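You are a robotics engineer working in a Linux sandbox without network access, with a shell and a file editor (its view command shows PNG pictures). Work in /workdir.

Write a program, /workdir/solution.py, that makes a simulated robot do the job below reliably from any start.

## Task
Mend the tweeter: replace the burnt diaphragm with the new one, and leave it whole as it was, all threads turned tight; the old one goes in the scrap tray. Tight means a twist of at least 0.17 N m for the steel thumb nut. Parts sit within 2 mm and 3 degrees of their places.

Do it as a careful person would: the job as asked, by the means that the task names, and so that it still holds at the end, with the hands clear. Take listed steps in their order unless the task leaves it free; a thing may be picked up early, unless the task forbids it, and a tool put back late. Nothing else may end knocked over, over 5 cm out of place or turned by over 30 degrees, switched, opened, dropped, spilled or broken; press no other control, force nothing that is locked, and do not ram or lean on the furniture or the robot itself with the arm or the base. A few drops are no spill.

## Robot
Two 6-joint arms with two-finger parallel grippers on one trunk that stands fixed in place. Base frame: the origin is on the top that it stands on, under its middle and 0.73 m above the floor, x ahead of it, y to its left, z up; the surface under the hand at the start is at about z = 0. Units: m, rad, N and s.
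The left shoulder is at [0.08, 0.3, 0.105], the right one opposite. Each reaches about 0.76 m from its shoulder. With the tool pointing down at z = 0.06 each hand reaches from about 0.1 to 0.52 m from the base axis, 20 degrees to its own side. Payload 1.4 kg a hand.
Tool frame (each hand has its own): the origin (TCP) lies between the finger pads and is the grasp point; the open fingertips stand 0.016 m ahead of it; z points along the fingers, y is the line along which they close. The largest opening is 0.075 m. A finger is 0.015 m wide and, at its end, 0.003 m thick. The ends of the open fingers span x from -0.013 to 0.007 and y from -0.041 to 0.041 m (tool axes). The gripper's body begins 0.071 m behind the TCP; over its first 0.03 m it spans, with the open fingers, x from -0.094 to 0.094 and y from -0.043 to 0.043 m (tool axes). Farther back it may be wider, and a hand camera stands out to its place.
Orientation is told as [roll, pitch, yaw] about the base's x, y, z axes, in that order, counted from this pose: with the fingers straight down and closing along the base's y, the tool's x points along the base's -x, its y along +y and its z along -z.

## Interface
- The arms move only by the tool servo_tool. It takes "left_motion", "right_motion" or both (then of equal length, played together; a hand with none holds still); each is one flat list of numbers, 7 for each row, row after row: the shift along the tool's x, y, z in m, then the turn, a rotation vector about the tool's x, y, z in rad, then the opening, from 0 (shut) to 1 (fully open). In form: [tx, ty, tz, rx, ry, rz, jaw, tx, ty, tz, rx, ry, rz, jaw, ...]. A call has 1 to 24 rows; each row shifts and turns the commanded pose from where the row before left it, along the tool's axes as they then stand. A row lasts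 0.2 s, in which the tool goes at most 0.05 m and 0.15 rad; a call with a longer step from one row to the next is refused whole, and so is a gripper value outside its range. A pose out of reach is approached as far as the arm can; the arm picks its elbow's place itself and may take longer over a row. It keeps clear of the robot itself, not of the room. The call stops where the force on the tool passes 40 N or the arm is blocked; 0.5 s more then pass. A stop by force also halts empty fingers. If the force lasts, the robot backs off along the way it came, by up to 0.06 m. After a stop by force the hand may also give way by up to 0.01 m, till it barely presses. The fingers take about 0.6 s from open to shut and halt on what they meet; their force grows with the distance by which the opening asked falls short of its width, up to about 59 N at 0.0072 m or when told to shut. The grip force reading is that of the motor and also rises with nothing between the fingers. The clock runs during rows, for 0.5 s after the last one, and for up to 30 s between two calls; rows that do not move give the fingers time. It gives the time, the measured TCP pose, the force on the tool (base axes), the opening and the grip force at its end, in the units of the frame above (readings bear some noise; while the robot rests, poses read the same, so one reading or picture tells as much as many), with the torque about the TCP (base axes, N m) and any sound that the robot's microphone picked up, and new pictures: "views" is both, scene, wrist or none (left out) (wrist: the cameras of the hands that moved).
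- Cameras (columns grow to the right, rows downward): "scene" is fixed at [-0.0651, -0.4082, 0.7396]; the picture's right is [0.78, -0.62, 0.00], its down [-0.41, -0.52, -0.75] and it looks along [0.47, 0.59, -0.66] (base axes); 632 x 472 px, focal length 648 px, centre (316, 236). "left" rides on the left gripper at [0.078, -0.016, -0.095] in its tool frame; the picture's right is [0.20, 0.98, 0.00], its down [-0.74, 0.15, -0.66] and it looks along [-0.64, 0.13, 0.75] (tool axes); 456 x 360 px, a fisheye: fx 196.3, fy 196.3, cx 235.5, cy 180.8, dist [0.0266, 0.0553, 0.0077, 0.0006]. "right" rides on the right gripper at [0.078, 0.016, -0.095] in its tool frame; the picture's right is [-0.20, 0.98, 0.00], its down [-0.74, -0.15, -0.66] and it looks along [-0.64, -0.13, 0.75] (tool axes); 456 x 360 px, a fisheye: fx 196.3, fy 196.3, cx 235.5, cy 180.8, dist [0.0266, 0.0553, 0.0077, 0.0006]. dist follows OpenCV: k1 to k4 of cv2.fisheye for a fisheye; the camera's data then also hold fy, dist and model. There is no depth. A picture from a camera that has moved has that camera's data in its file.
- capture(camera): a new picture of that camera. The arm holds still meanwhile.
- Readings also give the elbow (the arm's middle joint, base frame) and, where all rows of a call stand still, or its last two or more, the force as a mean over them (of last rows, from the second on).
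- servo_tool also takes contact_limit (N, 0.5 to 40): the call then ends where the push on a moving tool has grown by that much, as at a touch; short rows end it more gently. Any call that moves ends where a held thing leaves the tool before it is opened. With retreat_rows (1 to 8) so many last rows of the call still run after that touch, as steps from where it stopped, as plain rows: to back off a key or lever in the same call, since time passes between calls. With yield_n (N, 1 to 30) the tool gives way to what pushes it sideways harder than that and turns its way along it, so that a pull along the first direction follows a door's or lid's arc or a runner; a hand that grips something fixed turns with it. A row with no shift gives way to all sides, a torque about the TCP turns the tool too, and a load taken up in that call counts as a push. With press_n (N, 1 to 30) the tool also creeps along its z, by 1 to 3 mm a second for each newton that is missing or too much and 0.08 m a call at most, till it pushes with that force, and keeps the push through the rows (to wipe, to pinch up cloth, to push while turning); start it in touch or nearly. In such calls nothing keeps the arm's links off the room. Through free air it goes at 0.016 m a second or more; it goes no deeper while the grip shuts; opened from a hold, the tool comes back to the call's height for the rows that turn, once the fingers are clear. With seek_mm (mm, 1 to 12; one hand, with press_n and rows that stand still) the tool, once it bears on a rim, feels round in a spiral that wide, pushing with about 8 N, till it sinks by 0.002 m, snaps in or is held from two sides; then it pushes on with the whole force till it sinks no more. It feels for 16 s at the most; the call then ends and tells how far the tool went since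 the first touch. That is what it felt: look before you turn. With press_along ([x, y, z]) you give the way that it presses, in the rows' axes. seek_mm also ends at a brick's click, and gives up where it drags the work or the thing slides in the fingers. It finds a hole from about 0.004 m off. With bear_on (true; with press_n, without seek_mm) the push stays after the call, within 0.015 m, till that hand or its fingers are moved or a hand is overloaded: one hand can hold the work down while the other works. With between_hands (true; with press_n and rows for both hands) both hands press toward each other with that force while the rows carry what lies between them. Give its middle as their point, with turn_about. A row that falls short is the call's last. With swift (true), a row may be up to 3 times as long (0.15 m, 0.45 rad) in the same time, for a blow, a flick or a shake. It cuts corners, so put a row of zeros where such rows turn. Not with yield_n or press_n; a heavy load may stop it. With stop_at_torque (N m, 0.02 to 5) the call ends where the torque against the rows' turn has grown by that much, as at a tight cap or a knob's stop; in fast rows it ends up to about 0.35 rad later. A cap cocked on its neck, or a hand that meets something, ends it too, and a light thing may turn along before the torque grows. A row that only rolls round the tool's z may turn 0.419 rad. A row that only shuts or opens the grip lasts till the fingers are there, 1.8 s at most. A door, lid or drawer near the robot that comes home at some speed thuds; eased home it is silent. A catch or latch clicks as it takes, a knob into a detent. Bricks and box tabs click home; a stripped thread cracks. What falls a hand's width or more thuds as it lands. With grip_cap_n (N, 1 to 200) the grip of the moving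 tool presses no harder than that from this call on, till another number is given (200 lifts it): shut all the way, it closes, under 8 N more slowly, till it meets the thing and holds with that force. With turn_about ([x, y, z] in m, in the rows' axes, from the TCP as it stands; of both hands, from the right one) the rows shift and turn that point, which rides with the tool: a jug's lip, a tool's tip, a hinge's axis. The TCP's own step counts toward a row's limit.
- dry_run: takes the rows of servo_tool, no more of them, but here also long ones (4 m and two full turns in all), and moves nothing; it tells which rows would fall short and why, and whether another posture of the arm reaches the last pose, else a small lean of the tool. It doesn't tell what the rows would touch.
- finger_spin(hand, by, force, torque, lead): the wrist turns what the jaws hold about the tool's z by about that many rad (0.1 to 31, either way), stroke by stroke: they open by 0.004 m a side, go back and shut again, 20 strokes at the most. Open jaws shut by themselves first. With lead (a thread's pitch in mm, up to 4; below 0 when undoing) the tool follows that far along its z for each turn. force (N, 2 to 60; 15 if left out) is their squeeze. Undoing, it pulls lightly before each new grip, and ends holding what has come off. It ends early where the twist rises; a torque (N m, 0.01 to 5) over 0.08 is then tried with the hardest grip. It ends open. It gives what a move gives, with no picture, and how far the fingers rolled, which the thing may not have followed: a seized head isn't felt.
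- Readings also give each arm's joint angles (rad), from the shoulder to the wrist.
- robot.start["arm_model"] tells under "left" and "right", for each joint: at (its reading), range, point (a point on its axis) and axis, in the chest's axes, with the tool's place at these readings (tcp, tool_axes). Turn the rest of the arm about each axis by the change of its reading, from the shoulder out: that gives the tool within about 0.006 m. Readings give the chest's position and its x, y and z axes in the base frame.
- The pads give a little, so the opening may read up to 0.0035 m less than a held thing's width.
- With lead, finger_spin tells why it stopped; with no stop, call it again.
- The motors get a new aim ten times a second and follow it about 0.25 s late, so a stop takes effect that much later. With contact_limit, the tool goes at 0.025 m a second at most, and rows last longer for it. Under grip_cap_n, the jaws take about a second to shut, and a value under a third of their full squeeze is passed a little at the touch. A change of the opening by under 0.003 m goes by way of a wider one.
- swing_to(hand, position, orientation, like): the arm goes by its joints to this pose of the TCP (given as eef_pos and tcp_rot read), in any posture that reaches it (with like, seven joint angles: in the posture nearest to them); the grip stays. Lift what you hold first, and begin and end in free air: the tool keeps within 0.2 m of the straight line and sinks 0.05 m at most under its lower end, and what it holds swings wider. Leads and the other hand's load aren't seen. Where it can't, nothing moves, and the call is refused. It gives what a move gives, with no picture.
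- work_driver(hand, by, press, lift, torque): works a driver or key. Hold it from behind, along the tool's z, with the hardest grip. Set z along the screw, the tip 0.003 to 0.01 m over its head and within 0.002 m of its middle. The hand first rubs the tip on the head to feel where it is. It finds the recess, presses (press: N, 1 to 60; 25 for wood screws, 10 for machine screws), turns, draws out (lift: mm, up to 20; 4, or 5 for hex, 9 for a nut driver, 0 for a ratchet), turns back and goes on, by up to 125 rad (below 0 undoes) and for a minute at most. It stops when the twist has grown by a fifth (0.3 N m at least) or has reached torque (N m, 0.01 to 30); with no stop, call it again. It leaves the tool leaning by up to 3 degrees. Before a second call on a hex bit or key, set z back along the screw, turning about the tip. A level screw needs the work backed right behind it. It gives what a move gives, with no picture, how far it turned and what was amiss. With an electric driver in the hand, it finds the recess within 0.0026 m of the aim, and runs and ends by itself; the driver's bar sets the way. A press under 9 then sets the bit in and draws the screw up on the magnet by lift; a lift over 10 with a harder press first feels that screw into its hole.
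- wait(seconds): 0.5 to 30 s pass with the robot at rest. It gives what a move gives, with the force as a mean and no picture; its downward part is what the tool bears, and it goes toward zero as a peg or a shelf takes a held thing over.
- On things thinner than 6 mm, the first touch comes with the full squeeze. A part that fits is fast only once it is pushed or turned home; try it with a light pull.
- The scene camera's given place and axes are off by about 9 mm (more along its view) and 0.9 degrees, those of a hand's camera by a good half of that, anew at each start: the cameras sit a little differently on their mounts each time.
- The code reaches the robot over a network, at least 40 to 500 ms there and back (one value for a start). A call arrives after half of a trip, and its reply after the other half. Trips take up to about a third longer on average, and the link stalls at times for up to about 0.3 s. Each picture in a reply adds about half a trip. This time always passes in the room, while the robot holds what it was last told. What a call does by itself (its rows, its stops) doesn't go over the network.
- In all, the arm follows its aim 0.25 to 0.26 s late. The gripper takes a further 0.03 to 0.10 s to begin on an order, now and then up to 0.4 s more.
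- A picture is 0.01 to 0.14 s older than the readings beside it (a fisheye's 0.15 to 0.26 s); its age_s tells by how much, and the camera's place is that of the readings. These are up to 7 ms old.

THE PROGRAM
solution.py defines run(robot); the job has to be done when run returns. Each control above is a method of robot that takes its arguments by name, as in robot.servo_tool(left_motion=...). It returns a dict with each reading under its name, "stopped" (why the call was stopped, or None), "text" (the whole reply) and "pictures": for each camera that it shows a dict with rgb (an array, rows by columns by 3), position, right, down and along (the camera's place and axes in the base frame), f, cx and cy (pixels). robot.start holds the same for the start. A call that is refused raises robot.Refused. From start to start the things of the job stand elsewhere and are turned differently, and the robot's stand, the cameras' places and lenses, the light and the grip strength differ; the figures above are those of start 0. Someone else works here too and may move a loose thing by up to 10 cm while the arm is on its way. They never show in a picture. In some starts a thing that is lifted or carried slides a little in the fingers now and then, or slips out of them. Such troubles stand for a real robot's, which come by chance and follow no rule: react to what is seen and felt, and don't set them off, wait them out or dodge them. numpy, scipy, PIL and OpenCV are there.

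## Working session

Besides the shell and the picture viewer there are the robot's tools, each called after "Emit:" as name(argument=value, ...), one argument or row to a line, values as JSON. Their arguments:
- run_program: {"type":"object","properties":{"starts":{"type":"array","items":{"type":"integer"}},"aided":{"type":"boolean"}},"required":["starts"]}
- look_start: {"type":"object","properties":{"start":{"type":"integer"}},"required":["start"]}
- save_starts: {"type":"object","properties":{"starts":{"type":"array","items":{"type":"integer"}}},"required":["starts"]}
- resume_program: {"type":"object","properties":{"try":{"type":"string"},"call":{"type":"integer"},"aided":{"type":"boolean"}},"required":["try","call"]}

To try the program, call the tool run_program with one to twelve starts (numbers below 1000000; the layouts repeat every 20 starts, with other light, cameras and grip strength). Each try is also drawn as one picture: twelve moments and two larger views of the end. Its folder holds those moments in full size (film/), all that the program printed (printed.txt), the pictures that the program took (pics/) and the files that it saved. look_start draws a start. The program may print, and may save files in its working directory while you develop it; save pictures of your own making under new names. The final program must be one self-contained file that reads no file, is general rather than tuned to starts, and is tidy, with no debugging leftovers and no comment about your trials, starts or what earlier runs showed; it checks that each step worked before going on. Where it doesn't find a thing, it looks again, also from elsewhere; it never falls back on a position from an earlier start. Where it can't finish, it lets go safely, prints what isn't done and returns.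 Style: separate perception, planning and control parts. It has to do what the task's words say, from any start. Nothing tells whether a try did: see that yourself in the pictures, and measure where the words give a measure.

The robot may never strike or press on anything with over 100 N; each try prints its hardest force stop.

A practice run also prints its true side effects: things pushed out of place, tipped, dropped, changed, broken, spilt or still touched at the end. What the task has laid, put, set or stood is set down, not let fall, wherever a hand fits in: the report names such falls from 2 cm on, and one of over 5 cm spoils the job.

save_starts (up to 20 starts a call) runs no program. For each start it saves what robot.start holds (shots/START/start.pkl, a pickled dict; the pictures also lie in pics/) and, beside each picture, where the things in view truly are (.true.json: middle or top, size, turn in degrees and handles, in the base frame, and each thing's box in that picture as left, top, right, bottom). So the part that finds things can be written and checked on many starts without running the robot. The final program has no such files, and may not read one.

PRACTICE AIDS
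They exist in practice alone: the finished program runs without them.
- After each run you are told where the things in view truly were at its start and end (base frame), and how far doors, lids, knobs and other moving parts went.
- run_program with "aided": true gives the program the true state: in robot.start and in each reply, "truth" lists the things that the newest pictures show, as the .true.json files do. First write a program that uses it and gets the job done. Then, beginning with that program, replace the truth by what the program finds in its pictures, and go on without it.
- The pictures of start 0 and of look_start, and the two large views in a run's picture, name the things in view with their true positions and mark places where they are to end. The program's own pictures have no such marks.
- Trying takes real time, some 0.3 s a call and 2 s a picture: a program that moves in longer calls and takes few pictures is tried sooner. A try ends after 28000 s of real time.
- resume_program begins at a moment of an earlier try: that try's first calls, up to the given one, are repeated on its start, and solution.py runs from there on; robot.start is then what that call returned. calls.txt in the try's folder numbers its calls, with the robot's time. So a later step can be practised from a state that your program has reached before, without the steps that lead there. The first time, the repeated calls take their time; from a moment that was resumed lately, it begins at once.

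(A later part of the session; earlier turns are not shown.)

```bash
cd /workdir; cat src/f_job.py
```

```text
# ---------------------------------------------------------------------------------------------
# The job
# ---------------------------------------------------------------------------------------------

LIGHT_SQUEEZE = 0.0035
FIRM_SQUEEZE = 0.007
TIGHT_STOP = 0.38
MOST_STEPS = 70
MOST_MISHAPS_IN_A_ROW = 8
SEAT_LEADS = {NEW: POLE_HEIGHT, CAP: 0.006, COVER: 0.016, NUT: 0.0065}
SEAT_TOLERANCES = {NEW: 0.0015, CAP: 0.0015, COVER: 0.0018, NUT: 0.0025}
SEARCH_PATTERN = [np.zeros(3)] * 3 + [0.0012 * heading(sixths * np.pi / 3)
                                      for sixths in (0, 3, 1, 4, 2, 5)]


class Job:
    """Does the repair with the left hand, looking and checking as it goes."""

    def __init__(self, robot):
        calibration = Calibration(robot.start)
        self.arm, self.scene = Arm(robot, calibration), Scene(calibration)
        self.planner = Planner(self.scene)
        self.parts, self.done, self.tried_in_tray = [], set(), False

    # Looking

    def look(self, **options):
        view = self.arm.picture()
        self.scene.observe(view, self.arm.joints, **options)
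        self.arm.refresh()
        return view

    def look_from(self, hand):
        self.travel(hand, MAX_OPENING)
        return self.look()

    def travel(self, goal, opening=None):
        arm = self.arm
        sag = UP * max(arm.aim[2, 3] - arm.pose[2, 3], 0)
        route = self.planner.route(arm.pose, goal, arm.load)
        arm.move(*[shifted(pose, sag) for pose in route], opening=opening)

    def survey(self):
        """Finds the board and the tweeter, learns the arm's errors, and lists the parts."""
        arm, scene = self.arm, self.scene
        arm.stow_other_arm()
        for lookout in self.planner.overviews():
            arm.move(shifted(arm.aim, UP * max(0.15 - arm.aim[2, 3], 0)), lookout)
            view = arm.picture()
            if ((scene.board is not None or scene.find_board(view, arm.joints))
                    and scene.find_tweeter(view, arm.joints)):
                break
        else:
            raise Trouble("the tweeter is not in sight")
        arm.refresh()
        cover, cap, burnt = (scene.add(kind, scene.seat(kind), scene.magnet)
                             for kind in (COVER, CAP, BURNT))
        nuts = [scene.add(NUT, scene.seat(NUT, stud), scene.magnet) for stud in range(3)]
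        for station in self.planner.survey():
            self.travel(station)
            view = self.look(windows=(14, 8, 4, 2.5, 2), tips=True)
            if apart(view.eye, scene.magnet.foot) < 0.14:
                scene.find_studs(view)
        if len(scene.stud_turns) < 3:
            raise Trouble("the thumb nuts are not in sight")
        new, scene.tray = (scene.add(kind, scene.magnet.pose) for kind in (NEW, TRAY))
        new.lost = scene.tray.lost = True
        self.parts = [burnt, new, cap, cover] + nuts

    def seek(self, thing):
        """Looks for a thing from here and from one lookout after another, then beside the board.

        What seems to be a loose part is only believed once two close views bear it out.
        """
        scene, lookouts, tried = self.scene, self.planner.lookouts(thing), []
        for lookout, margin in [(None, 0)] + [(hand, m) for m in (0, 0.06) for hand in lookouts]:
            view = self.look() if lookout is None else self.look_from(lookout)
            if scene.find(view, thing, self.arm.joints):
                thing.lost = False
                return
            for guess in scene.guesses(view, thing, margin)[:3] if thing in self.parts else []:
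                if any(norm(guess.foot - place) < 0.015 for place in tried):
                    continue
                tried.append(guess.foot)
                views = [self.look_from(hand) for hand in self.planner.closeups(guess)]
                pose = scene.identify(views, guess) if views else None
                if pose is not None:
                    thing.put(pose)
                    thing.lost = False
                    return
        raise Trouble(f"the {thing.kind.name} is not in sight")

    def spot(self, thing, reach=0.008):
        """Corrects the place of a thing from a new picture."""
        scene, view = self.scene, self.look()
        if thing.carrier is scene.magnet:
            agree, sought = view.tweeter_support
            if sought > 30 and agree < 0.3 * sought:
                scene.magnet.lost = True
                raise Trouble("the tweeter is not where it was")
            return
        pose = scene.locate(view, thing, min(reach, 0.005) if thing.astray else reach)
        if pose is not None:
            thing.put(pose, thing.carrier)
        elif not thing.astray:
            thing.lost = True
            raise Trouble(f"the {thing.kind.name} is not where it was")

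    def sits(self, thing, seat):
        """Whether a new picture shows the thing well centred in its seat."""
        scene = self.scene
        thing.put(seat, scene.magnet)
        view = self.look()
        if thing.kind is NUT:
            pose = scene.gauge(view, thing, seat[2, 3])
        else:
            pose = scene.locate(view, thing)
        return pose is not None and apart(pose[:3, 3], thing.foot) < SEAT_TOLERANCES[thing.kind]

    # Taking and setting down

    def reach_for(self, thing, hand):
        """Brings the open fingers round a thing, watching that it stays where it is."""
        arm, grip = self.arm, inverse(thing.pose) @ hand
        arm.width, (way, clear) = grip_width(thing, hand), way_out(thing, hand)
        self.travel(shifted(hand, way * (clear + 0.015)), loose_opening(arm.width))
        self.spot(thing, 0.015)
        arm.approach(shifted(thing.pose @ grip, way * (clear + 0.005)))
        self.spot(thing)
        arm.descend(thing.pose @ grip, (clear, 0.005, 0.0), way)
        if thing.kind is not NUT or not thing.toppled:
            self.spot(thing)
        arm.settle(thing.pose @ grip, 0.0012)

    def raise_edge(self, cover):
        """Raises the cover's edge on the lower finger till the cover lies along the pads."""
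        arm = self.arm
        cover.put(between_pads(arm.pose))
        lift = self.scene.ground(cover.middle) - cover.bottom
        arm.approach(shifted(arm.pose, lift * (UP + 0.3 * arm.pose[:3, 2] * (1, 1, 0))), pace=0.005)
        cover.put(between_pads(arm.pose))

    def take(self, thing):
        """Grips a thing, learns how it lies in the hand, and lifts it clear."""
        arm, kind, hand = self.arm, thing.kind, self.planner.grip(thing)
        self.planner.failed_grips.append(hand)
        self.reach_for(thing, hand)
        if is_low(hand):
            self.raise_edge(thing)
        arm.squeeze(FIRM_SQUEEZE if kind is COVER else LIGHT_SQUEEZE)
        if not arm.holds():
            raise Trouble("the fingers did not meet it")
        if kind is not NUT or not thing.toppled:
            self.spot(thing, 0.005)
        on_studs = kind is COVER and apart(thing.foot, self.scene.magnet.foot) < 0.02
        thing.put(thing.pose, arm)
        arm.load, start = thing, arm.pose
        for height in (0.006, 0.014, 0.028) if on_studs else (0.014,):
            arm.approach(shifted(start, UP * height), pace=0.006)
        self.planner.failed_grips.clear()

    def take_well(self, thing):
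        self.take(thing)
        if not held_well(thing):
            raise Trouble("it could only be taken at a slant")

    def check_grip(self, thing):
        """Looks how the held thing lies in the fingers. Tells whether it is as it was taken."""
        pose = self.scene.in_hand(self.look(), thing, self.arm.pose)
        if pose is None:
            return False
        change = gap(pose, thing.pose)
        steady = norm(change[:3]) < 0.002 and norm(change[3:5]) < 0.05
        if thing.kind is COVER or not steady:
            thing.put(pose, self.arm)
        return steady

    def let_go(self, pose, carrier=None):
        """Opens the fingers and draws them back from the thing, which is left in the given pose."""
        arm, thing = self.arm, self.arm.load
        arm.load = None
        thing.put(pose, carrier)
        if is_low(arm.pose):
            arm.set_fingers(MAX_OPENING)
        else:
            arm.release()
        way, clear = way_out(thing, arm.pose)
        arm.approach(shifted(arm.pose, way * (clear + 0.007)))

    def press(self, hand, depth, pace=0.005):
        """Lowers the command till it lies `depth` below the given pose of the tool."""
        aim = nudged(self.arm.aim, gap(hand, self.arm.pose))
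        aim[2, 3] = hand[2, 3] - depth
        self.arm.move(aim, pace=pace)

    def tip_over(self, disc):
        """Draws a disc that stands on its edge toward its underside, so it swings in the pads."""
        start, way = self.arm.aim, -heading(np.arctan2(disc.axis[1], disc.axis[0]))
        self.arm.move(*[shifted(start, disc.kind.radius * np.sin(angle) * way
                                - (disc.kind.radius * (1 - np.cos(angle)) + 0.005) * UP)
                        for angle in (0, 0.25, 0.5, 0.75)], pace=0.004)

    def set_down(self, thing):
        """Puts the held thing on a free place of the board."""
        place, toppled = self.planner.parking(thing), thing.toppled or held_askew(thing)
        self.travel(shifted(place, UP * 0.015) @ inverse(thing.local))
        if toppled:
            self.arm.descend(place @ inverse(thing.local), (0.01, 0.005))
        else:
            self.check_grip(thing)
        self.press(place @ inverse(thing.local), 0.002)
        if thing.kind in (CAP, NEW) and abs(place[2, 2]) < 0.3:
            self.tip_over(thing)
        self.let_go(shifted(place, np.r_[(thing.foot - place[:3, 3])[:2], 0]))
        if toppled:
            thing.lost = True
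            self.travel(self.planner.lookouts(thing)[0])
        else:
            self.spot(thing)

    def insert(self, thing, seat):
        """Brings the held thing down into a seat that guides it over the last of the way."""
        arm, magnet, lead = self.arm, self.scene.magnet, SEAT_LEADS[thing.kind]
        clear = BOARD_TOP + STUD_TOP + 0.01 - seat[2, 3]
        seat = inverse(magnet.pose) @ seat

        def hand(offset=0.0):
            return shifted(magnet.pose @ seat, offset) @ inverse(thing.local)

        def lacking():
            return arm.pose[2, 3] - hand()[2, 3]

        def check_grip():
            if not self.check_grip(thing):
                raise Trouble("it has slid in the fingers")

        self.travel(hand(UP * (clear + 0.006)))
        check_grip()
        if clear > lead + 0.02:
            arm.descend(hand(), (clear - 0.002, lead + 0.018))
        for count, offset in enumerate(SEARCH_PATTERN):
            arm.approach(hand(offset + UP * (lead + 0.012)))
            if count == 0 or thing.kind is not NUT:
                check_grip()
            arm.descend(hand(offset), lead + np.array([0.008, 0.005, 0.002, -0.004]))
            if lacking() > lead - 0.0025:
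                arm.move(shifted(arm.aim, -UP * 0.002))
            if lacking() < lead - 0.0025:
                break
            if thing.kind is NUT:
                # On the stud's end the nut is at a known height, so a picture tells the rest.
                pose = self.scene.gauge(self.look(), thing, BOARD_TOP + STUD_TOP)
                if pose is None:
                    raise Trouble("it has slid in the fingers")
                thing.put(pose, arm)
        else:
            raise Trouble("it does not find its seat")
        enough = 0.002 if thing.kind is NUT else 0.0013
        for _ in range(5):
            if lacking() > 0.008:
                arm.descend(hand(), (0.007,))
            arm.move(shifted(arm.aim, -UP * (lacking() + 0.001)), pace=0.004)
            for _ in range(2):
                if lacking() > enough:
                    self.wiggle()
            if lacking() <= enough:
                return
            arm.approach(hand(UP * 0.011))
            self.check_grip(thing)
        raise Trouble("it does not go down into its seat")

    def wiggle(self):
        """Works the held thing round and to and fro, a little beyond the joints' friction."""
        middle = self.arm.aim
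        outward = heading(self.planner.linkage.bearing(middle[:3, 3]))
        self.arm.move(*[nudged(middle, np.r_[0.004 * np.sin(phase) * outward
                                             + 0.0025 * np.cos(phase) * np.cross(UP, outward),
                                             0.02 * np.sin(2 * phase) * UP])
                        for phase in np.arange(12) * np.pi / 6], middle)

    # Turning the nuts

    def stroke(self, nut, start, end, squeeze, press=0.0, **options):
        """Takes a new grip at one heading and turns the nut to another. Tells why it stopped."""
        arm, loose, shut = self.arm, loose_opening(NUT.width), NUT.width - squeeze

        def arc(first, last, pace, rise, opening):
            shares = np.linspace(0, 1, int(np.ceil(abs(last - first) / pace)) + 1)[1:]
            return [(shifted(grip_pose(NUT, nut.pose, first + (last - first) * share, NUT.leans[0]),
                             UP * rise(share)), opening) for share in shares]

        yaw = self.planner.yaw(arm.aim)
        steps = [(grip_pose(NUT, nut.pose, yaw, NUT.leans[0]), arm.asked), (None, loose)]
        steps += arc(yaw, start, 0.42, lambda share: 0, loose) + [(None, loose), (None, shut)]
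        travel = THREAD_PITCH * (end - start) / (2 * np.pi)
        if options:
            arm.play(steps, swift=True)
            stopped = arm.play(arc(start, end, 0.1, lambda share: travel * share - press, shut),
                               **options)
        else:
            stopped = arm.play(steps + arc(start, end, 0.42, lambda share: travel * share - press,
                                           shut), swift=True)
        if not arm.holds():
            raise Trouble("the fingers did not meet it")
        down = self.scene.seat(NUT)[2, 3]
        height = np.clip(nut.foot[2] + travel, down, down + THREAD_LENGTH)
        nut.put(upright(*nut.foot[:2], height), self.scene.magnet)
        return stopped

    def comes_off(self, nut):
        """Pulls lightly on the gripped nut. Tells whether it follows."""
        arm, start, aim = self.arm, self.arm.pose, self.arm.aim
        arm.move(shifted(aim, UP * 0.016), pace=0.005)
        if arm.pose[2, 3] - start[2, 3] < 0.0075 or not arm.holds():
            return False
        nut.put(arm.pose @ inverse(start) @ nut.pose, arm)
        arm.load = nut
        return True

    def reach_for_nut(self, nut):
        bearing = self.planner.linkage.bearing(nut.foot)
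        self.reach_for(nut, grip_pose(NUT, nut.pose, bearing, NUT.leans[0]))

    def unscrew(self, nut):
        """Turns a nut up its stud till it follows a pull."""
        self.reach_for_nut(nut)
        self.arm.squeeze(LIGHT_SQUEEZE)
        low, high = self.planner.stroke_range(nut)
        top = self.scene.seat(NUT)[2, 3] + THREAD_LENGTH
        for _ in range(24):
            if nut.foot[2] > top - 0.3 * THREAD_PITCH and self.comes_off(nut):
                return
            self.stroke(nut, low, high, LIGHT_SQUEEZE)
        raise Trouble("it does not come off its stud")

    def run_down(self, nut):
        """Spins a nut from the start of its thread till it is nearly down."""
        low, high = self.planner.stroke_range(nut)
        nearly = self.scene.seat(NUT)[2, 3] + 0.15 * THREAD_PITCH
        while (left := 2 * np.pi * (nut.foot[2] - nearly) / THREAD_PITCH) > 1:
            self.stroke(nut, high, max(low, high - left), LIGHT_SQUEEZE, press=0.003)

    def tighten(self, nut):
        """Turns a nut on till a firm stroke is stopped, and the next one is stopped at once."""
        start, resisted = np.mean(self.planner.stroke_range(nut)) + 1.15, False
        for _ in range(24):
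            stopped = self.stroke(nut, start, start - 2.3, FIRM_SQUEEZE, press=0.002,
                                  stop_at_torque=TIGHT_STOP)
            slid = not stopped and self.arm.torque > 0.3
            halted = bool(stopped) and "torque" in stopped
            if resisted and (slid or halted and start - self.planner.yaw(self.arm.pose) < 1.0):
                return
            resisted = slid or halted
        raise Trouble("it does not get tight")

    # The steps of the repair

    def put_aside(self, thing):
        self.done.discard(thing)
        if thing.kind is NUT and thing.carrier is self.scene.magnet:
            self.unscrew(thing)
        else:
            self.take(thing)
        self.set_down(thing)

    def scrap(self, thing):
        """Lays a thing in the tray. If it has fallen in, one try is made to lay it down anew."""
        arm, tray = self.arm, self.scene.tray
        if thing.carrier is not tray or not self.tried_in_tray:
            self.tried_in_tray = thing.carrier is tray
            self.take(thing)
            self.travel(shifted(self.planner.into_tray(thing, tray), UP * 0.04))
            self.spot(tray, 0.015)
            hand = self.planner.into_tray(thing, tray)
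            arm.approach(shifted(hand, UP * 0.035))
            self.press(hand, 0.001, pace=0.007)
            self.let_go(thing.pose)
            thing.lost = True
            self.seek(thing)
        if thing.carrier is not tray:
            raise Trouble("it does not lie in the tray")
        self.done.add(thing)

    def put_in(self, thing):
        """Lays a part in its seat, or, if it is there, makes sure that it still sits well."""
        kind, scene = thing.kind, self.scene
        if thing.carrier is scene.magnet:
            self.travel((self.planner.closeups(thing) or self.planner.lookouts(thing))[0])
            seat = thing.pose
        else:
            self.take_well(thing)
            seat = self.planner.landing(thing, scene.seat(kind), alike=kind is COVER)
            self.insert(thing, seat)
            self.let_go(thing.pose, scene.magnet)
        if not self.sits(thing, upright(*scene.seat(kind)[:3, 3], yaw_of(seat))):
            raise Trouble("it does not sit in its place")
        self.done.add(thing)

    def screw_on(self, nut):
        arm, scene = self.arm, self.scene
        if nut.carrier is scene.magnet:
            self.reach_for_nut(nut)
        else:
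            self.take_well(nut)
            start = shifted(scene.seat(NUT, scene.free_studs(nut)[0]), UP * THREAD_LENGTH)
            start = inverse(scene.magnet.pose) @ self.planner.landing(nut, start)
            self.insert(nut, scene.magnet.pose @ start)
            view, start = self.look(), scene.magnet.pose @ start
            seen = scene.gauge(view, nut, start[2, 3])
            if seen is None or apart(seen[:3, 3], start[:3, 3]) > 0.0025:
                raise Trouble("it is not on its stud")
            arm.load = None
            nut.put(start, scene.magnet)
            arm.release()
            self.run_down(nut)
        self.tighten(nut)
        arm.load, seat = nut, upright(*nut.foot[:2], scene.seat(NUT)[2, 3])
        self.let_go(seat, scene.magnet)
        if not self.sits(nut, seat):
            raise Trouble("it is not down on the cover")
        self.done.add(nut)

    # The order of the steps

    def next_step(self):
        """The step that is due and the thing it is for, or None when all is done.

        The parts are listed from the bottom up. Before the lowest one that is not done is seen to,
        whatever sits above it, or lies astray by it or by the tweeter, is put aside.
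        """
        scene = self.scene
        if self.arm.load:
            return self.set_down, self.arm.load
        for thing in [scene.magnet] + scene.things:
            if thing.lost:
                return self.seek, thing
        for index, part in enumerate(self.parts):
            if part not in self.done:
                for other in reversed(self.parts[index:]):
                    above = other.carrier is scene.magnet and other.kind is not part.kind
                    near = other.adjoins(part) or other.adjoins(scene.magnet)
                    if above or other.astray and near:
                        return self.put_aside, other
                return {BURNT: self.scrap, NUT: self.screw_on}.get(part.kind, self.put_in), part
        return None

    def recover(self, thing):
        """After a mishap a part is sought anew unless it is held, and the one below is checked."""
        arm = self.arm
        if thing.kind in (CAP, COVER):
            self.done.discard(self.parts[self.parts.index(thing) - 1])
        if arm.load and arm.holds():
            return
        if arm.load:
            thing.put(upright(*thing.foot[:2], BOARD_TOP, yaw_of(thing.pose)))
        arm.load, thing.lost = None, True
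        arm.release()

    def mend(self):
        self.survey()
        mishaps = 0
        for _ in range(MOST_STEPS):
            if (due := self.next_step()) is None:
                return
            step, thing = due
            try:
                step(thing)
                if step not in (self.seek, self.set_down):
                    mishaps = 0
            except Trouble as trouble:
                print(f"{thing.kind.name}: {trouble}")
                self.recover(thing)
                mishaps += 1
                if mishaps == MOST_MISHAPS_IN_A_ROW:
                    raise
        raise Trouble("too many steps had to be done again")

    def withdraw(self):
        """Leaves the hand empty, open and clear of the things."""
        arm = self.arm
        if arm.load:
            arm.lower()
            self.let_go(arm.load.pose)
        if self.scene.magnet:
            self.travel(self.planner.overviews()[0], MAX_OPENING)

    def undone(self):
        """What is still wanting, in words."""
        wanted = {BURNT: "in the scrap tray", NUT: "screwed on tight"}
        return [f"the {part.kind.name} is not {wanted.get(part.kind, 'in its place')}"
                for part in self.parts if part not in self.done]


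def run(robot):
    job = Job(robot)
    try:
        job.mend()
        print("The tweeter is mended.")
    except Exception as trouble:
        print(f"Given up: {trouble}. Not done: {'; '.join(job.undone()) or 'the whole repair'}.")
    try:
        job.withdraw()
    except Trouble as trouble:
        print(f"The hand could not be drawn clear: {trouble}.")
```

```bash
cd /workdir; cat src/d_planning.py
```

```text
# ---------------------------------------------------------------------------------------------
# Planning
# ---------------------------------------------------------------------------------------------

def grip_pose(kind, pose, yaw, lean):
    """The tool's pose for holding a thing that has the given pose; `yaw` counts in the world."""
    tips, depth = kind.grip
    hand = hand_pose((0, 0, 0), yaw - yaw_of(pose), lean) @ frame((0.002, 0, -depth))
    return pose @ shifted(hand, UP * (tips - carry(hand, FINGERTIP * (1, 0, 1))[2]))


def lowest(hand):
    return carry(hand, HAND_CORNERS)[:, 2].min()


def tip_grip_pose(thing, yaw, lean):
    """The tool's pose for holding a thing's widest part with the fingertips, however it rests."""
    waist = carry(thing.pose, UP * thing.kind.waist)
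    hand = hand_pose(waist, yaw, lean) @ frame((0.001, 0, -0.009))
    return shifted(hand, UP * max(thing.bottom - lowest(hand), 0))


def wall_grip_pose(cover, yaw, lean, side):
    """The tool's pose for pinching the wall of the upturned cover, to the hand's left or right."""
    rim = cover.pose @ frame(axes=UPSIDE_DOWN)
    yaw -= yaw_of(rim)
    wall = side * (COVER.radius - COVER_WALL / 2) * heading(yaw + np.pi / 2)
    return rim @ hand_pose(wall, yaw, lean) @ frame((0.001, 0, -0.005))


def low_hand(direction, side):
    """A tool pose with the fingers pointing low along a direction, one above the other."""
    tilt = turn(1.08 * np.cross(heading(direction), UP))
    return frame(axes=tilt) @ hand_pose((0, 0, 0), direction + side * np.pi / 2)


def edge_grip_pose(cover, direction, side):
    """The tool's pose with one finger under the edge of the upturned cover, and one over it."""
    hand = low_hand(direction, side)
    inward = np.cross(np.cross(cover.axis, heading(direction)), cover.axis)
    edge = carry(cover.pose, UP * COVER_TOP) - COVER.radius * inward / norm(inward)
    over = np.sign(hand[2, 1]) * (loose_opening(COVER_TOP) / 2 - 0.0035)
    return shifted(hand, edge) @ frame((0.001, over, -0.001))


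def between_pads(hand):
    """The pose of the upturned cover when it lies along the pads of a low hand."""
    upper = np.sign(hand[2, 1])
    return hand @ frame((0, upper * COVER_TOP / 2, COVER.radius), turn((upper * np.pi / 2, 0, 0)))


def is_low(hand):
    return abs(hand[2, 1]) > 0.7


def grip_width(thing, hand):
    if thing.kind is COVER and thing.toppled:
        return COVER_TOP if is_low(hand) else COVER_WALL
    return thing.kind.width


def tipping_leans(thing):
    """The leans from which the hand can turn a toppled thing up by a quarter, the best first."""
    if thing.kind is NUT:
        return -0.7, -0.55, -0.4
    return (-0.7, -0.6) if thing.upturned else (-0.7, -0.4, -0.1)


def way_out(thing, hand):
    """The direction in which the fingers leave a thing, and how far they go to be clear of it."""
    if is_low(hand) or thing.kind is COVER and thing.toppled:
        return -hand[:3, 2], 0.03
    return UP, thing.top - carry(hand, FINGERTIP * (1, 0, 1))[2] + 0.005


def held_askew(thing):
    """Whether a thing is held at such a slant that it cannot be set down the usual way."""
    return thing.local[2, 2] > -np.cos(0.7)


def held_well(thing):
    """Whether a part is held so that it can be put into the tweeter."""
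    lean = hand_lean(inverse(thing.local))
    return min(thing.kind.leans) - 0.08 < lean < max(thing.kind.leans) + 0.08


def loose_opening(width):
    """The opening with which the fingers come to a thing of this width, and leave it."""
    return min(width + 0.012, MAX_OPENING)


def clearance(hand, jaws, points):
    """How far the hand with these jaws stays from the points that it does not pass over."""
    higher = carry(inverse(hand), points[points[:, 2] > lowest(hand) + 0.001])
    return min(solid.distance(higher).min(initial=1.0) for solid in jaws + [PALM, CAMERA, WRIST])


class Planner:
    """Chooses grips, resting places, lookouts and ways."""

    def __init__(self, scene):
        self.scene, self.calibration = scene, scene.calibration
        self.linkage = scene.calibration.linkage
        self.failed_grips = []

    def room(self, hand):
        """How far the joints are from their limits at this pose."""
        start = self.linkage.home.copy()
        start[0] = self.linkage.bearing(hand[:3, 3])
        return self.calibration.joints(hand, start)[1]

    def reachable(self, hand):
        """The pose with the fingers leaning outward as far as the arm needs to get there."""
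        axis = np.cross(heading(self.linkage.bearing(hand[:3, 3])), UP)
        for _ in range(12):
            if self.room(hand) > 0.01 or hand[2, 2] > -0.6:
                break
            hand = nudged(hand, np.r_[0, 0, 0, 0.05 * axis])
        return hand

    def yaw(self, hand):
        """The hand's heading, counted so that it runs on evenly over the wrist's range."""
        bearing = self.linkage.bearing(hand[:3, 3])
        return bearing + wrap(hand_yaw(hand) - bearing)

    def obstacles(self, ignoring):
        """Points on the things, on the arm's stand, and on a fence behind and beside the board."""
        stand = [circle(0.065, z, self.linkage.points[0][:2])[:, :3] for z in (0.05, 0.1, 0.15)]
        (deep, wide), heights = BOARD_HALF, np.arange(0, 0.25, 0.03)
        across, along = np.arange(-wide, wide, 0.03), np.arange(-deep - 0.1, deep + 0.1, 0.03)
        fence = [(deep + 0.02 + 0.6 * z, y, z) for z in heights for y in across]
        fence += [(x, wide, z) for z in heights[1:] for x in along]
        things = [thing.points for thing in self.scene.besides(ignoring)]
        return np.vstack(stand + things + [carry(self.scene.board, fence)])

    def best(self, choices, costs, opening, ignoring):
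        """Of several choices, the one with the most room for hand and joints at the least cost.

        A choice is a tool pose, or several that all have to work; the first of them is given.
        """
        points, jaws = self.obstacles(ignoring), fingers(opening)

        def ease(hand):
            swing = abs(self.yaw(hand) - self.linkage.bearing(hand[:3, 3]))
            free = clearance(hand, jaws, points)
            return 100 * min(free, 0.012) + 400 * min(free, 0) - 0.1 * swing

        choices = [np.reshape(hands, (-1, 4, 4)) for hands in choices]
        scores = [min(map(ease, hands)) - cost for hands, cost in zip(choices, costs)]
        best, best_score = None, -np.inf
        for index in np.argsort(scores)[::-1]:
            if scores[index] < best_score:
                break
            room = min(self.room(shifted(hand, UP * height))
                       for hand in choices[index] for height in (0, 0.03))
            score = scores[index] + 2 * min(room - 0.15, 0)
            if room > 0 and score > best_score:
                best, best_score = choices[index][0], score
        if best is None:
            raise Trouble("its place is out of reach")
        return best

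    def yaws(self, pose):
        """Headings of the hand, in steps that include those of the studs."""
        first, step = yaw_of(self.scene.magnet.pose), np.pi / 12
        first += step * np.round((self.linkage.bearing(pose[:3, 3]) - first) / step)
        return first + step * np.arange(-7, 8)

    def grip(self, thing):
        """The tool's pose for taking a thing; if possible not one that has just failed."""
        grips = self.upturned_grips if thing.kind is COVER else self.tipping_grips
        hands, costs = zip(*(grips(thing) if thing.toppled else self.usual_grips(thing)))
        costs = [cost + sum(norm(gap(hand, failed) * np.repeat((20, 1), 3)) < 0.3
                            for failed in self.failed_grips) for hand, cost in zip(hands, costs)]
        return self.best(hands, costs, loose_opening(thing.kind.width), thing)

    def usual_grips(self, thing):
        """Tool poses for taking a thing that is the right way up, each with its cost.

        The cover is best taken so that two holes show, a hemmed-in nut from the side.
        """
        kind = thing.kind
        leans = [(lean, 0.2 * rank) for rank, lean in enumerate((0.2, 0.4, 0.0, 0.6, -0.2, -0.4))]
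        if thing.axis[2] > 0.98:
            leans = ([(lean, 0.2 * rank) for rank, lean in enumerate(kind.leans)]
                     + [(lean, cost + 1.5) for lean, cost in leans[1:5]])
        for yaw in self.yaws(thing.pose):
            turned = abs(wrap(yaw - yaw_of(thing.pose), STUD_ANGLES[1])) if kind is COVER else 0
            for lean, cost in leans:
                hand = grip_pose(kind, thing.pose, yaw, lean)
                if -0.5 < hand_lean(hand) < 0.7:
                    yield hand, cost + turned + 3 * abs(hand[2, 1])
            if kind is NUT:
                yield tip_grip_pose(thing, yaw, 0.8), 1.5

    def tipping_grips(self, thing):
        """Tool poses for taking a toppled thing; the cheapest let it be turned up."""
        along = np.arctan2(thing.axis[1], thing.axis[0])
        turning = [(lean, 0.3 * rank) for rank, lean in enumerate(tipping_leans(thing))]
        moving = [(lean, 2 + 0.5 * abs(lean - 0.2)) for lean in (-0.1, 0.2, 0.5, 0.8)]
        if thing.upturned:
            yaws = [(yaw, turning + moving) for yaw in self.yaws(thing.pose)]
        elif thing.kind is NUT:
            slanting = [(lean, cost + 1) for lean, cost in moving]
            yaws = [(along, turning)] + [(along + i * np.pi / 2, moving) for i in range(4)]
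            yaws += [(yaw, slanting) for yaw in self.yaws(thing.pose)]
        else:
            yaws = [(along, turning), (along, moving), (along + np.pi, moving)]
        return [(tip_grip_pose(thing, yaw, lean), cost)
                for yaw, leans in yaws for lean, cost in leans]

    def upturned_grips(self, cover):
        """Tool poses for taking the upturned cover: by the edge to turn it, or by the wall."""
        yaws, ground = self.yaws(cover.pose), self.scene.ground(cover.middle)
        edges = [edge_grip_pose(cover, yaw, side) for yaw in yaws[2:-2] for side in (1, -1)]
        walls = [(wall_grip_pose(cover, yaw, lean, side), lean)
                 for yaw in yaws for lean in (0.1, 0.45) for side in (1, -1)]
        return ([(hand, 0.0) for hand in edges if hand[2, 3] > ground + 0.028]
                + [(hand, 2 + lean + 3 * abs(hand[2, 1])) for hand, lean in walls])

    def landing(self, thing, place, alike=False):
        """The pose in which a held thing comes to a place.

        If `alike`, it is turned as the place is, or, where the arm needs that, by a third.
        """
        in_hand = hand_yaw(thing.carrier.pose) - yaw_of(thing.pose)
        yaws = yaw_of(place) + STUD_ANGLES if alike else self.yaws(place) - in_hand
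        hands = [upright(*place[:3, 3], yaw) @ inverse(thing.local) for yaw in yaws]
        costs = (0, 0.3, 0.3) if alike else np.zeros(len(hands))
        return self.best(hands, costs, loose_opening(thing.kind.width), thing) @ thing.local

    def spare_room(self, thing, places):
        """How far a thing would be from the others at each of these places."""
        return np.min([apart(places, other.middle) - other.kind.radius - thing.kind.radius
                       - (0.015 if other.kind in (NEW, MAGNET) else 0)
                       for other in self.scene.besides(thing)], axis=0)

    def free_places(self, thing, step):
        """Places on the board within easy reach, and the room that a thing would have at each."""
        x, y = (np.arange(-half, half, step) for half in BOARD_HALF - thing.kind.radius - 0.02)
        places = carry(self.scene.board, [(a, b, 0) for a in x for b in y])
        stretch = apart(places, self.linkage.points[0])
        places = places[(stretch > 0.2) & (stretch < 0.42)]
        return places, self.spare_room(thing, places)

    def parking(self, thing):
        """The pose in which a held thing is set down, near the tweeter and with room round it."""
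        if thing.kind is COVER and thing.local[2, 2] > -0.3:
            return self.turning_place(thing)
        if held_askew(thing):
            return self.tipping_place(thing)
        places, room = self.free_places(thing, 0.01)
        cost = apart(places, self.scene.magnet.foot) + 10 * np.maximum(0.035 - room, 0)
        return self.landing(thing, upright(*places[cost.argmin()]))

    def tipping_place(self, thing):
        """The pose in which a thing that is held askew is put down.

        It is turned up by a quarter if the grip allows that, and so placed that the next grip will.
        """
        kind, to_hand = thing.kind, inverse(thing.local)

        def held(lean, yaw=0.0, place=np.zeros(3)):
            """The thing on a place, or as near over it as the hand allows."""
            pose = resting(kind, (hand_pose(place, yaw, lean) @ thing.local)[:3, :3], place)
            lift = max(place[2] + 0.001 - lowest(pose @ to_hand), 0)
            return Thing(kind, shifted(pose, UP * lift))

        def quarters(lean):
            return np.arccos(np.clip(held(lean).axis[2], -1, 1)) / (np.pi / 2)

        def cost(lean):
            left, fall = round(quarters(lean)), held(lean).bottom
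            askew = abs(quarters(lean) - left)
            unsure = askew > (0.25 if kind is NUT else 0.08 if left == 1 else 0.45)
            risk = 3 * unsure + 20 * fall + 9 * (fall > 0.012)
            return left + askew + risk + 0.02 * abs(lean - 0.2)

        lean = min(np.arange(-0.7, 0.91, 0.05), key=cost)
        left, axis = round(quarters(lean)), held(lean).axis
        own = np.arctan2(axis[1], axis[0]) if left == 1 else 0.0
        # The farther back the next grip leans, the more the wrist needs the hand turned aside.
        sequels = [(0.45 - 1.15 * back + more, back, 0.3 * rank)
                   for rank, back in enumerate(tipping_leans(held(lean)))
                   for more in (0, 0.45)[:left]]
        if not left:
            sequels = [(aside, kind.leans[0], 0) for aside in (0.3, 0.9, 1.5)]
        choices, costs = [], []
        for place, room in zip(*self.free_places(thing, 0.02)):
            yaws = self.yaws(upright(*place))
            swings = yaws - self.linkage.bearing(place)
            for aside, next_lean, extra in sequels if room > 0.01 else []:
                for yaw in yaws[[np.abs(swings - aside).argmin(), np.abs(swings + aside).argmin()]]:
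                    put = held(lean, yaw - own, place)
                    choices.append([put.pose @ to_hand, tip_grip_pose(put, yaw, next_lean)])
                    costs.append(extra + apart(place, thing.foot) + 20 * max(0.035 - room, 0))
        return self.best(choices, costs, loose_opening(kind.width), thing) @ thing.local

    def turning_place(self, cover):
        """The pose in which the cover that was found upturned is put down.

        Held by its edge, it is turned over if there is room. Else it goes where there is room.
        """
        by_edge, to_hand = abs(cover.local[1, 2]) > 0.7, inverse(cover.local)
        lean, choices, costs = hand_lean(frame(axes=UPSIDE_DOWN) @ to_hand), [], []
        for place, room in zip(*self.free_places(cover, 0.025)):
            yaws = self.yaws(upright(*place))[2:-2] if room > 0.005 else []
            for yaw, side in product(yaws, (1, -1)):
                hand = low_hand(yaw, side) if by_edge else hand_pose(place, yaw, lean)
                put = Thing(COVER, resting(COVER, (hand @ cover.local)[:3, :3], place))
                sequel = [] if by_edge else [edge_grip_pose(put, yaw, side)]
                choices.append([put.pose @ to_hand] + sequel)
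                costs.append(2 * put.toppled + apart(place, cover.foot) + 20 * max(0.03 - room, 0))
        return self.best(choices, costs, loose_opening(COVER_TOP), cover) @ cover.local

    def into_tray(self, thing, tray):
        """The tool's pose for laying a thing in the tray, leaning as little as the reach allows."""
        floor, hands, costs = shifted(tray.pose, UP * (TRAY_WALL + 0.0015)), [], []
        for lean in np.arange(0.15, 0.9, 0.1):
            for yaw in self.yaws(floor)[3:-3]:
                hands.append(grip_pose(thing.kind, floor, yaw, lean))
                costs.append(lean)
        return self.best(hands, costs, loose_opening(thing.kind.width), thing)

    def route(self, start, goal, load):
        """Tool poses that lead up, across over everything, and down to the goal."""
        hanging = HAND_CORNERS
        if load:
            hanging = np.vstack([hanging, carry(load.local, load.kind.points)])
        sweep = 0.09 + 0.15 * (1 + max(start[2, 2], goal[2, 2]))
        # What is lost may lie where it was left, or on top of anything else.
        unseen = max([0] + [thing.kind.height for thing in self.scene.things if thing.lost])
        others = [(thing.middle, thing.kind.radius + sweep, thing.top + unseen * (not thing.lost))
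                  for thing in [self.scene.magnet] + self.scene.things if thing is not load]
        turned = self.yaw(goal) - self.yaw(start)
        step = gap(nudged(goal, np.r_[0, 0, 0, 0, 0, -turned]), start)
        count = int(max(norm(step[:3]) / 0.03, (abs(turned) + norm(step[3:])) / 0.14)) + 1
        poses = [nudged(nudged(start, step * share), np.r_[0, 0, 0, 0, 0, turned * share])
                 for share in np.linspace(0, 1, count + 1)]
        lifts = []
        for pose in poses:
            tops = [top for middle, reach, top in others if apart(middle, pose[:3, 3]) < reach]
            level = max([BOARD_TOP + COVER.height + unseen] + tops) + 0.012
            lifts.append(max(level - carry(pose, hanging)[:, 2].min(), 0))
        lifts = ndimage.maximum_filter1d(lifts, 3)
        way = [self.reachable(shifted(pose, UP * lift)) for pose, lift in zip(poses, lifts)]
        return way + [goal]

    def stroke_range(self, nut):
        """The headings between which the hand can turn a nut."""
        ends = []
        for way in (-1, 1):
            yaw = self.linkage.bearing(nut.foot)
            while self.room(shifted(grip_pose(NUT, nut.pose, yaw + way * 0.05, NUT.leans[0]),
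                                    UP * 0.012)) > 0.03:
                yaw += way * 0.05
            ends.append(yaw)
        return ends

    def overviews(self):
        """Tool poses from which the camera sees the bench in front of the robot."""
        return [hand_pose((0.24, 0.2, 0.19), -0.4, 0.3),
                hand_pose((0.27, 0.08, 0.19), -0.7, 0.3),
                hand_pose((0.28, 0.26, 0.18), 0.2, 0.25),
                hand_pose((0.33, -0.02, 0.17), -0.9, 0.45)]

    def survey(self):
        """Tool poses round the tweeter, varied enough to teach the calibration."""
        stations = (((-0.02, 0.12, 0.135), 0.0), ((-0.02, 0.1, 0.13), 0.9),
                    ((-0.04, 0.2, 0.12), 0.3), ((-0.02, 0.04, 0.125), 0.7),
                    ((-0.02, 0.03, 0.125), -0.7), ((-0.02, 0.05, 0.125), -2.0),
                    ((-0.06, 0.15, 0.085), -1.2))
        return [hand_pose(self.scene.magnet.foot + offset, yaw, 0.1) for offset, yaw in stations]

    def lookouts(self, thing):
        """Tool poses for seeking a thing: first round the place where it was, then farther off."""
        place, bearing = thing.middle, self.linkage.bearing(thing.middle)
        height = 0.16 if apart(place, self.scene.magnet.foot) < 0.12 or thing.top > 0.1 else 0.14
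        near = [hand_pose(np.r_[place[:2], height] - 0.02 * heading(bearing + turned),
                          bearing + turned, 0.25) for turned in (0, 1.3, -1.3)]
        points, jaws = self.obstacles(thing), fingers(MAX_OPENING)
        return [hand for hand in near
                if self.room(hand) > 0 and clearance(hand, jaws, points) > 0] + self.overviews()

    def closeups(self, thing):
        """Two tool poses that give the camera a near and free view of a thing from different sides.

        Where there is no room right over the thing, they lie nearer to the tweeter.
        """
        place, others = thing.middle, self.scene.besides(thing)
        points, jaws = self.obstacles(thing), fingers(MAX_OPENING)
        tops = [other.top for other in others + [thing]
                if apart(other.middle, place) < other.kind.radius + 0.08]
        height = max(place[2] + 0.085, max(tops) + 0.035)
        for share in (0, 0.12, 0.25):
            over = np.r_[(place + share * (self.scene.magnet.foot - place))[:2], height]
            options = []
            for yaw in self.yaws(thing.pose):
                hand = self.reachable(hand_pose(over + 0.02 * heading(yaw), yaw, 0.1))
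                eye = (hand @ self.calibration.mount())[:3, 3]
                hidden = np.min([other.depth(eye, thing.points) for other in others], 0) < 0.95
                if self.room(hand) > 0 and clearance(hand, jaws, points) > 0.01:
                    swing = abs(yaw - self.linkage.bearing(place))
                    options.append((yaw, 3 * hidden.mean() + 0.2 * swing ** 2 + hand[2, 2], hand))
            pairs = [(0.7 * abs(next_yaw - yaw - 1.8) + cost + next_cost, hand, next_hand)
                     for (yaw, cost, hand), (next_yaw, next_cost, next_hand)
                     in product(options, options) if next_yaw > yaw + 1]
            if pairs:
                return min(pairs, key=lambda pair: pair[0])[1:]
        return ()
```

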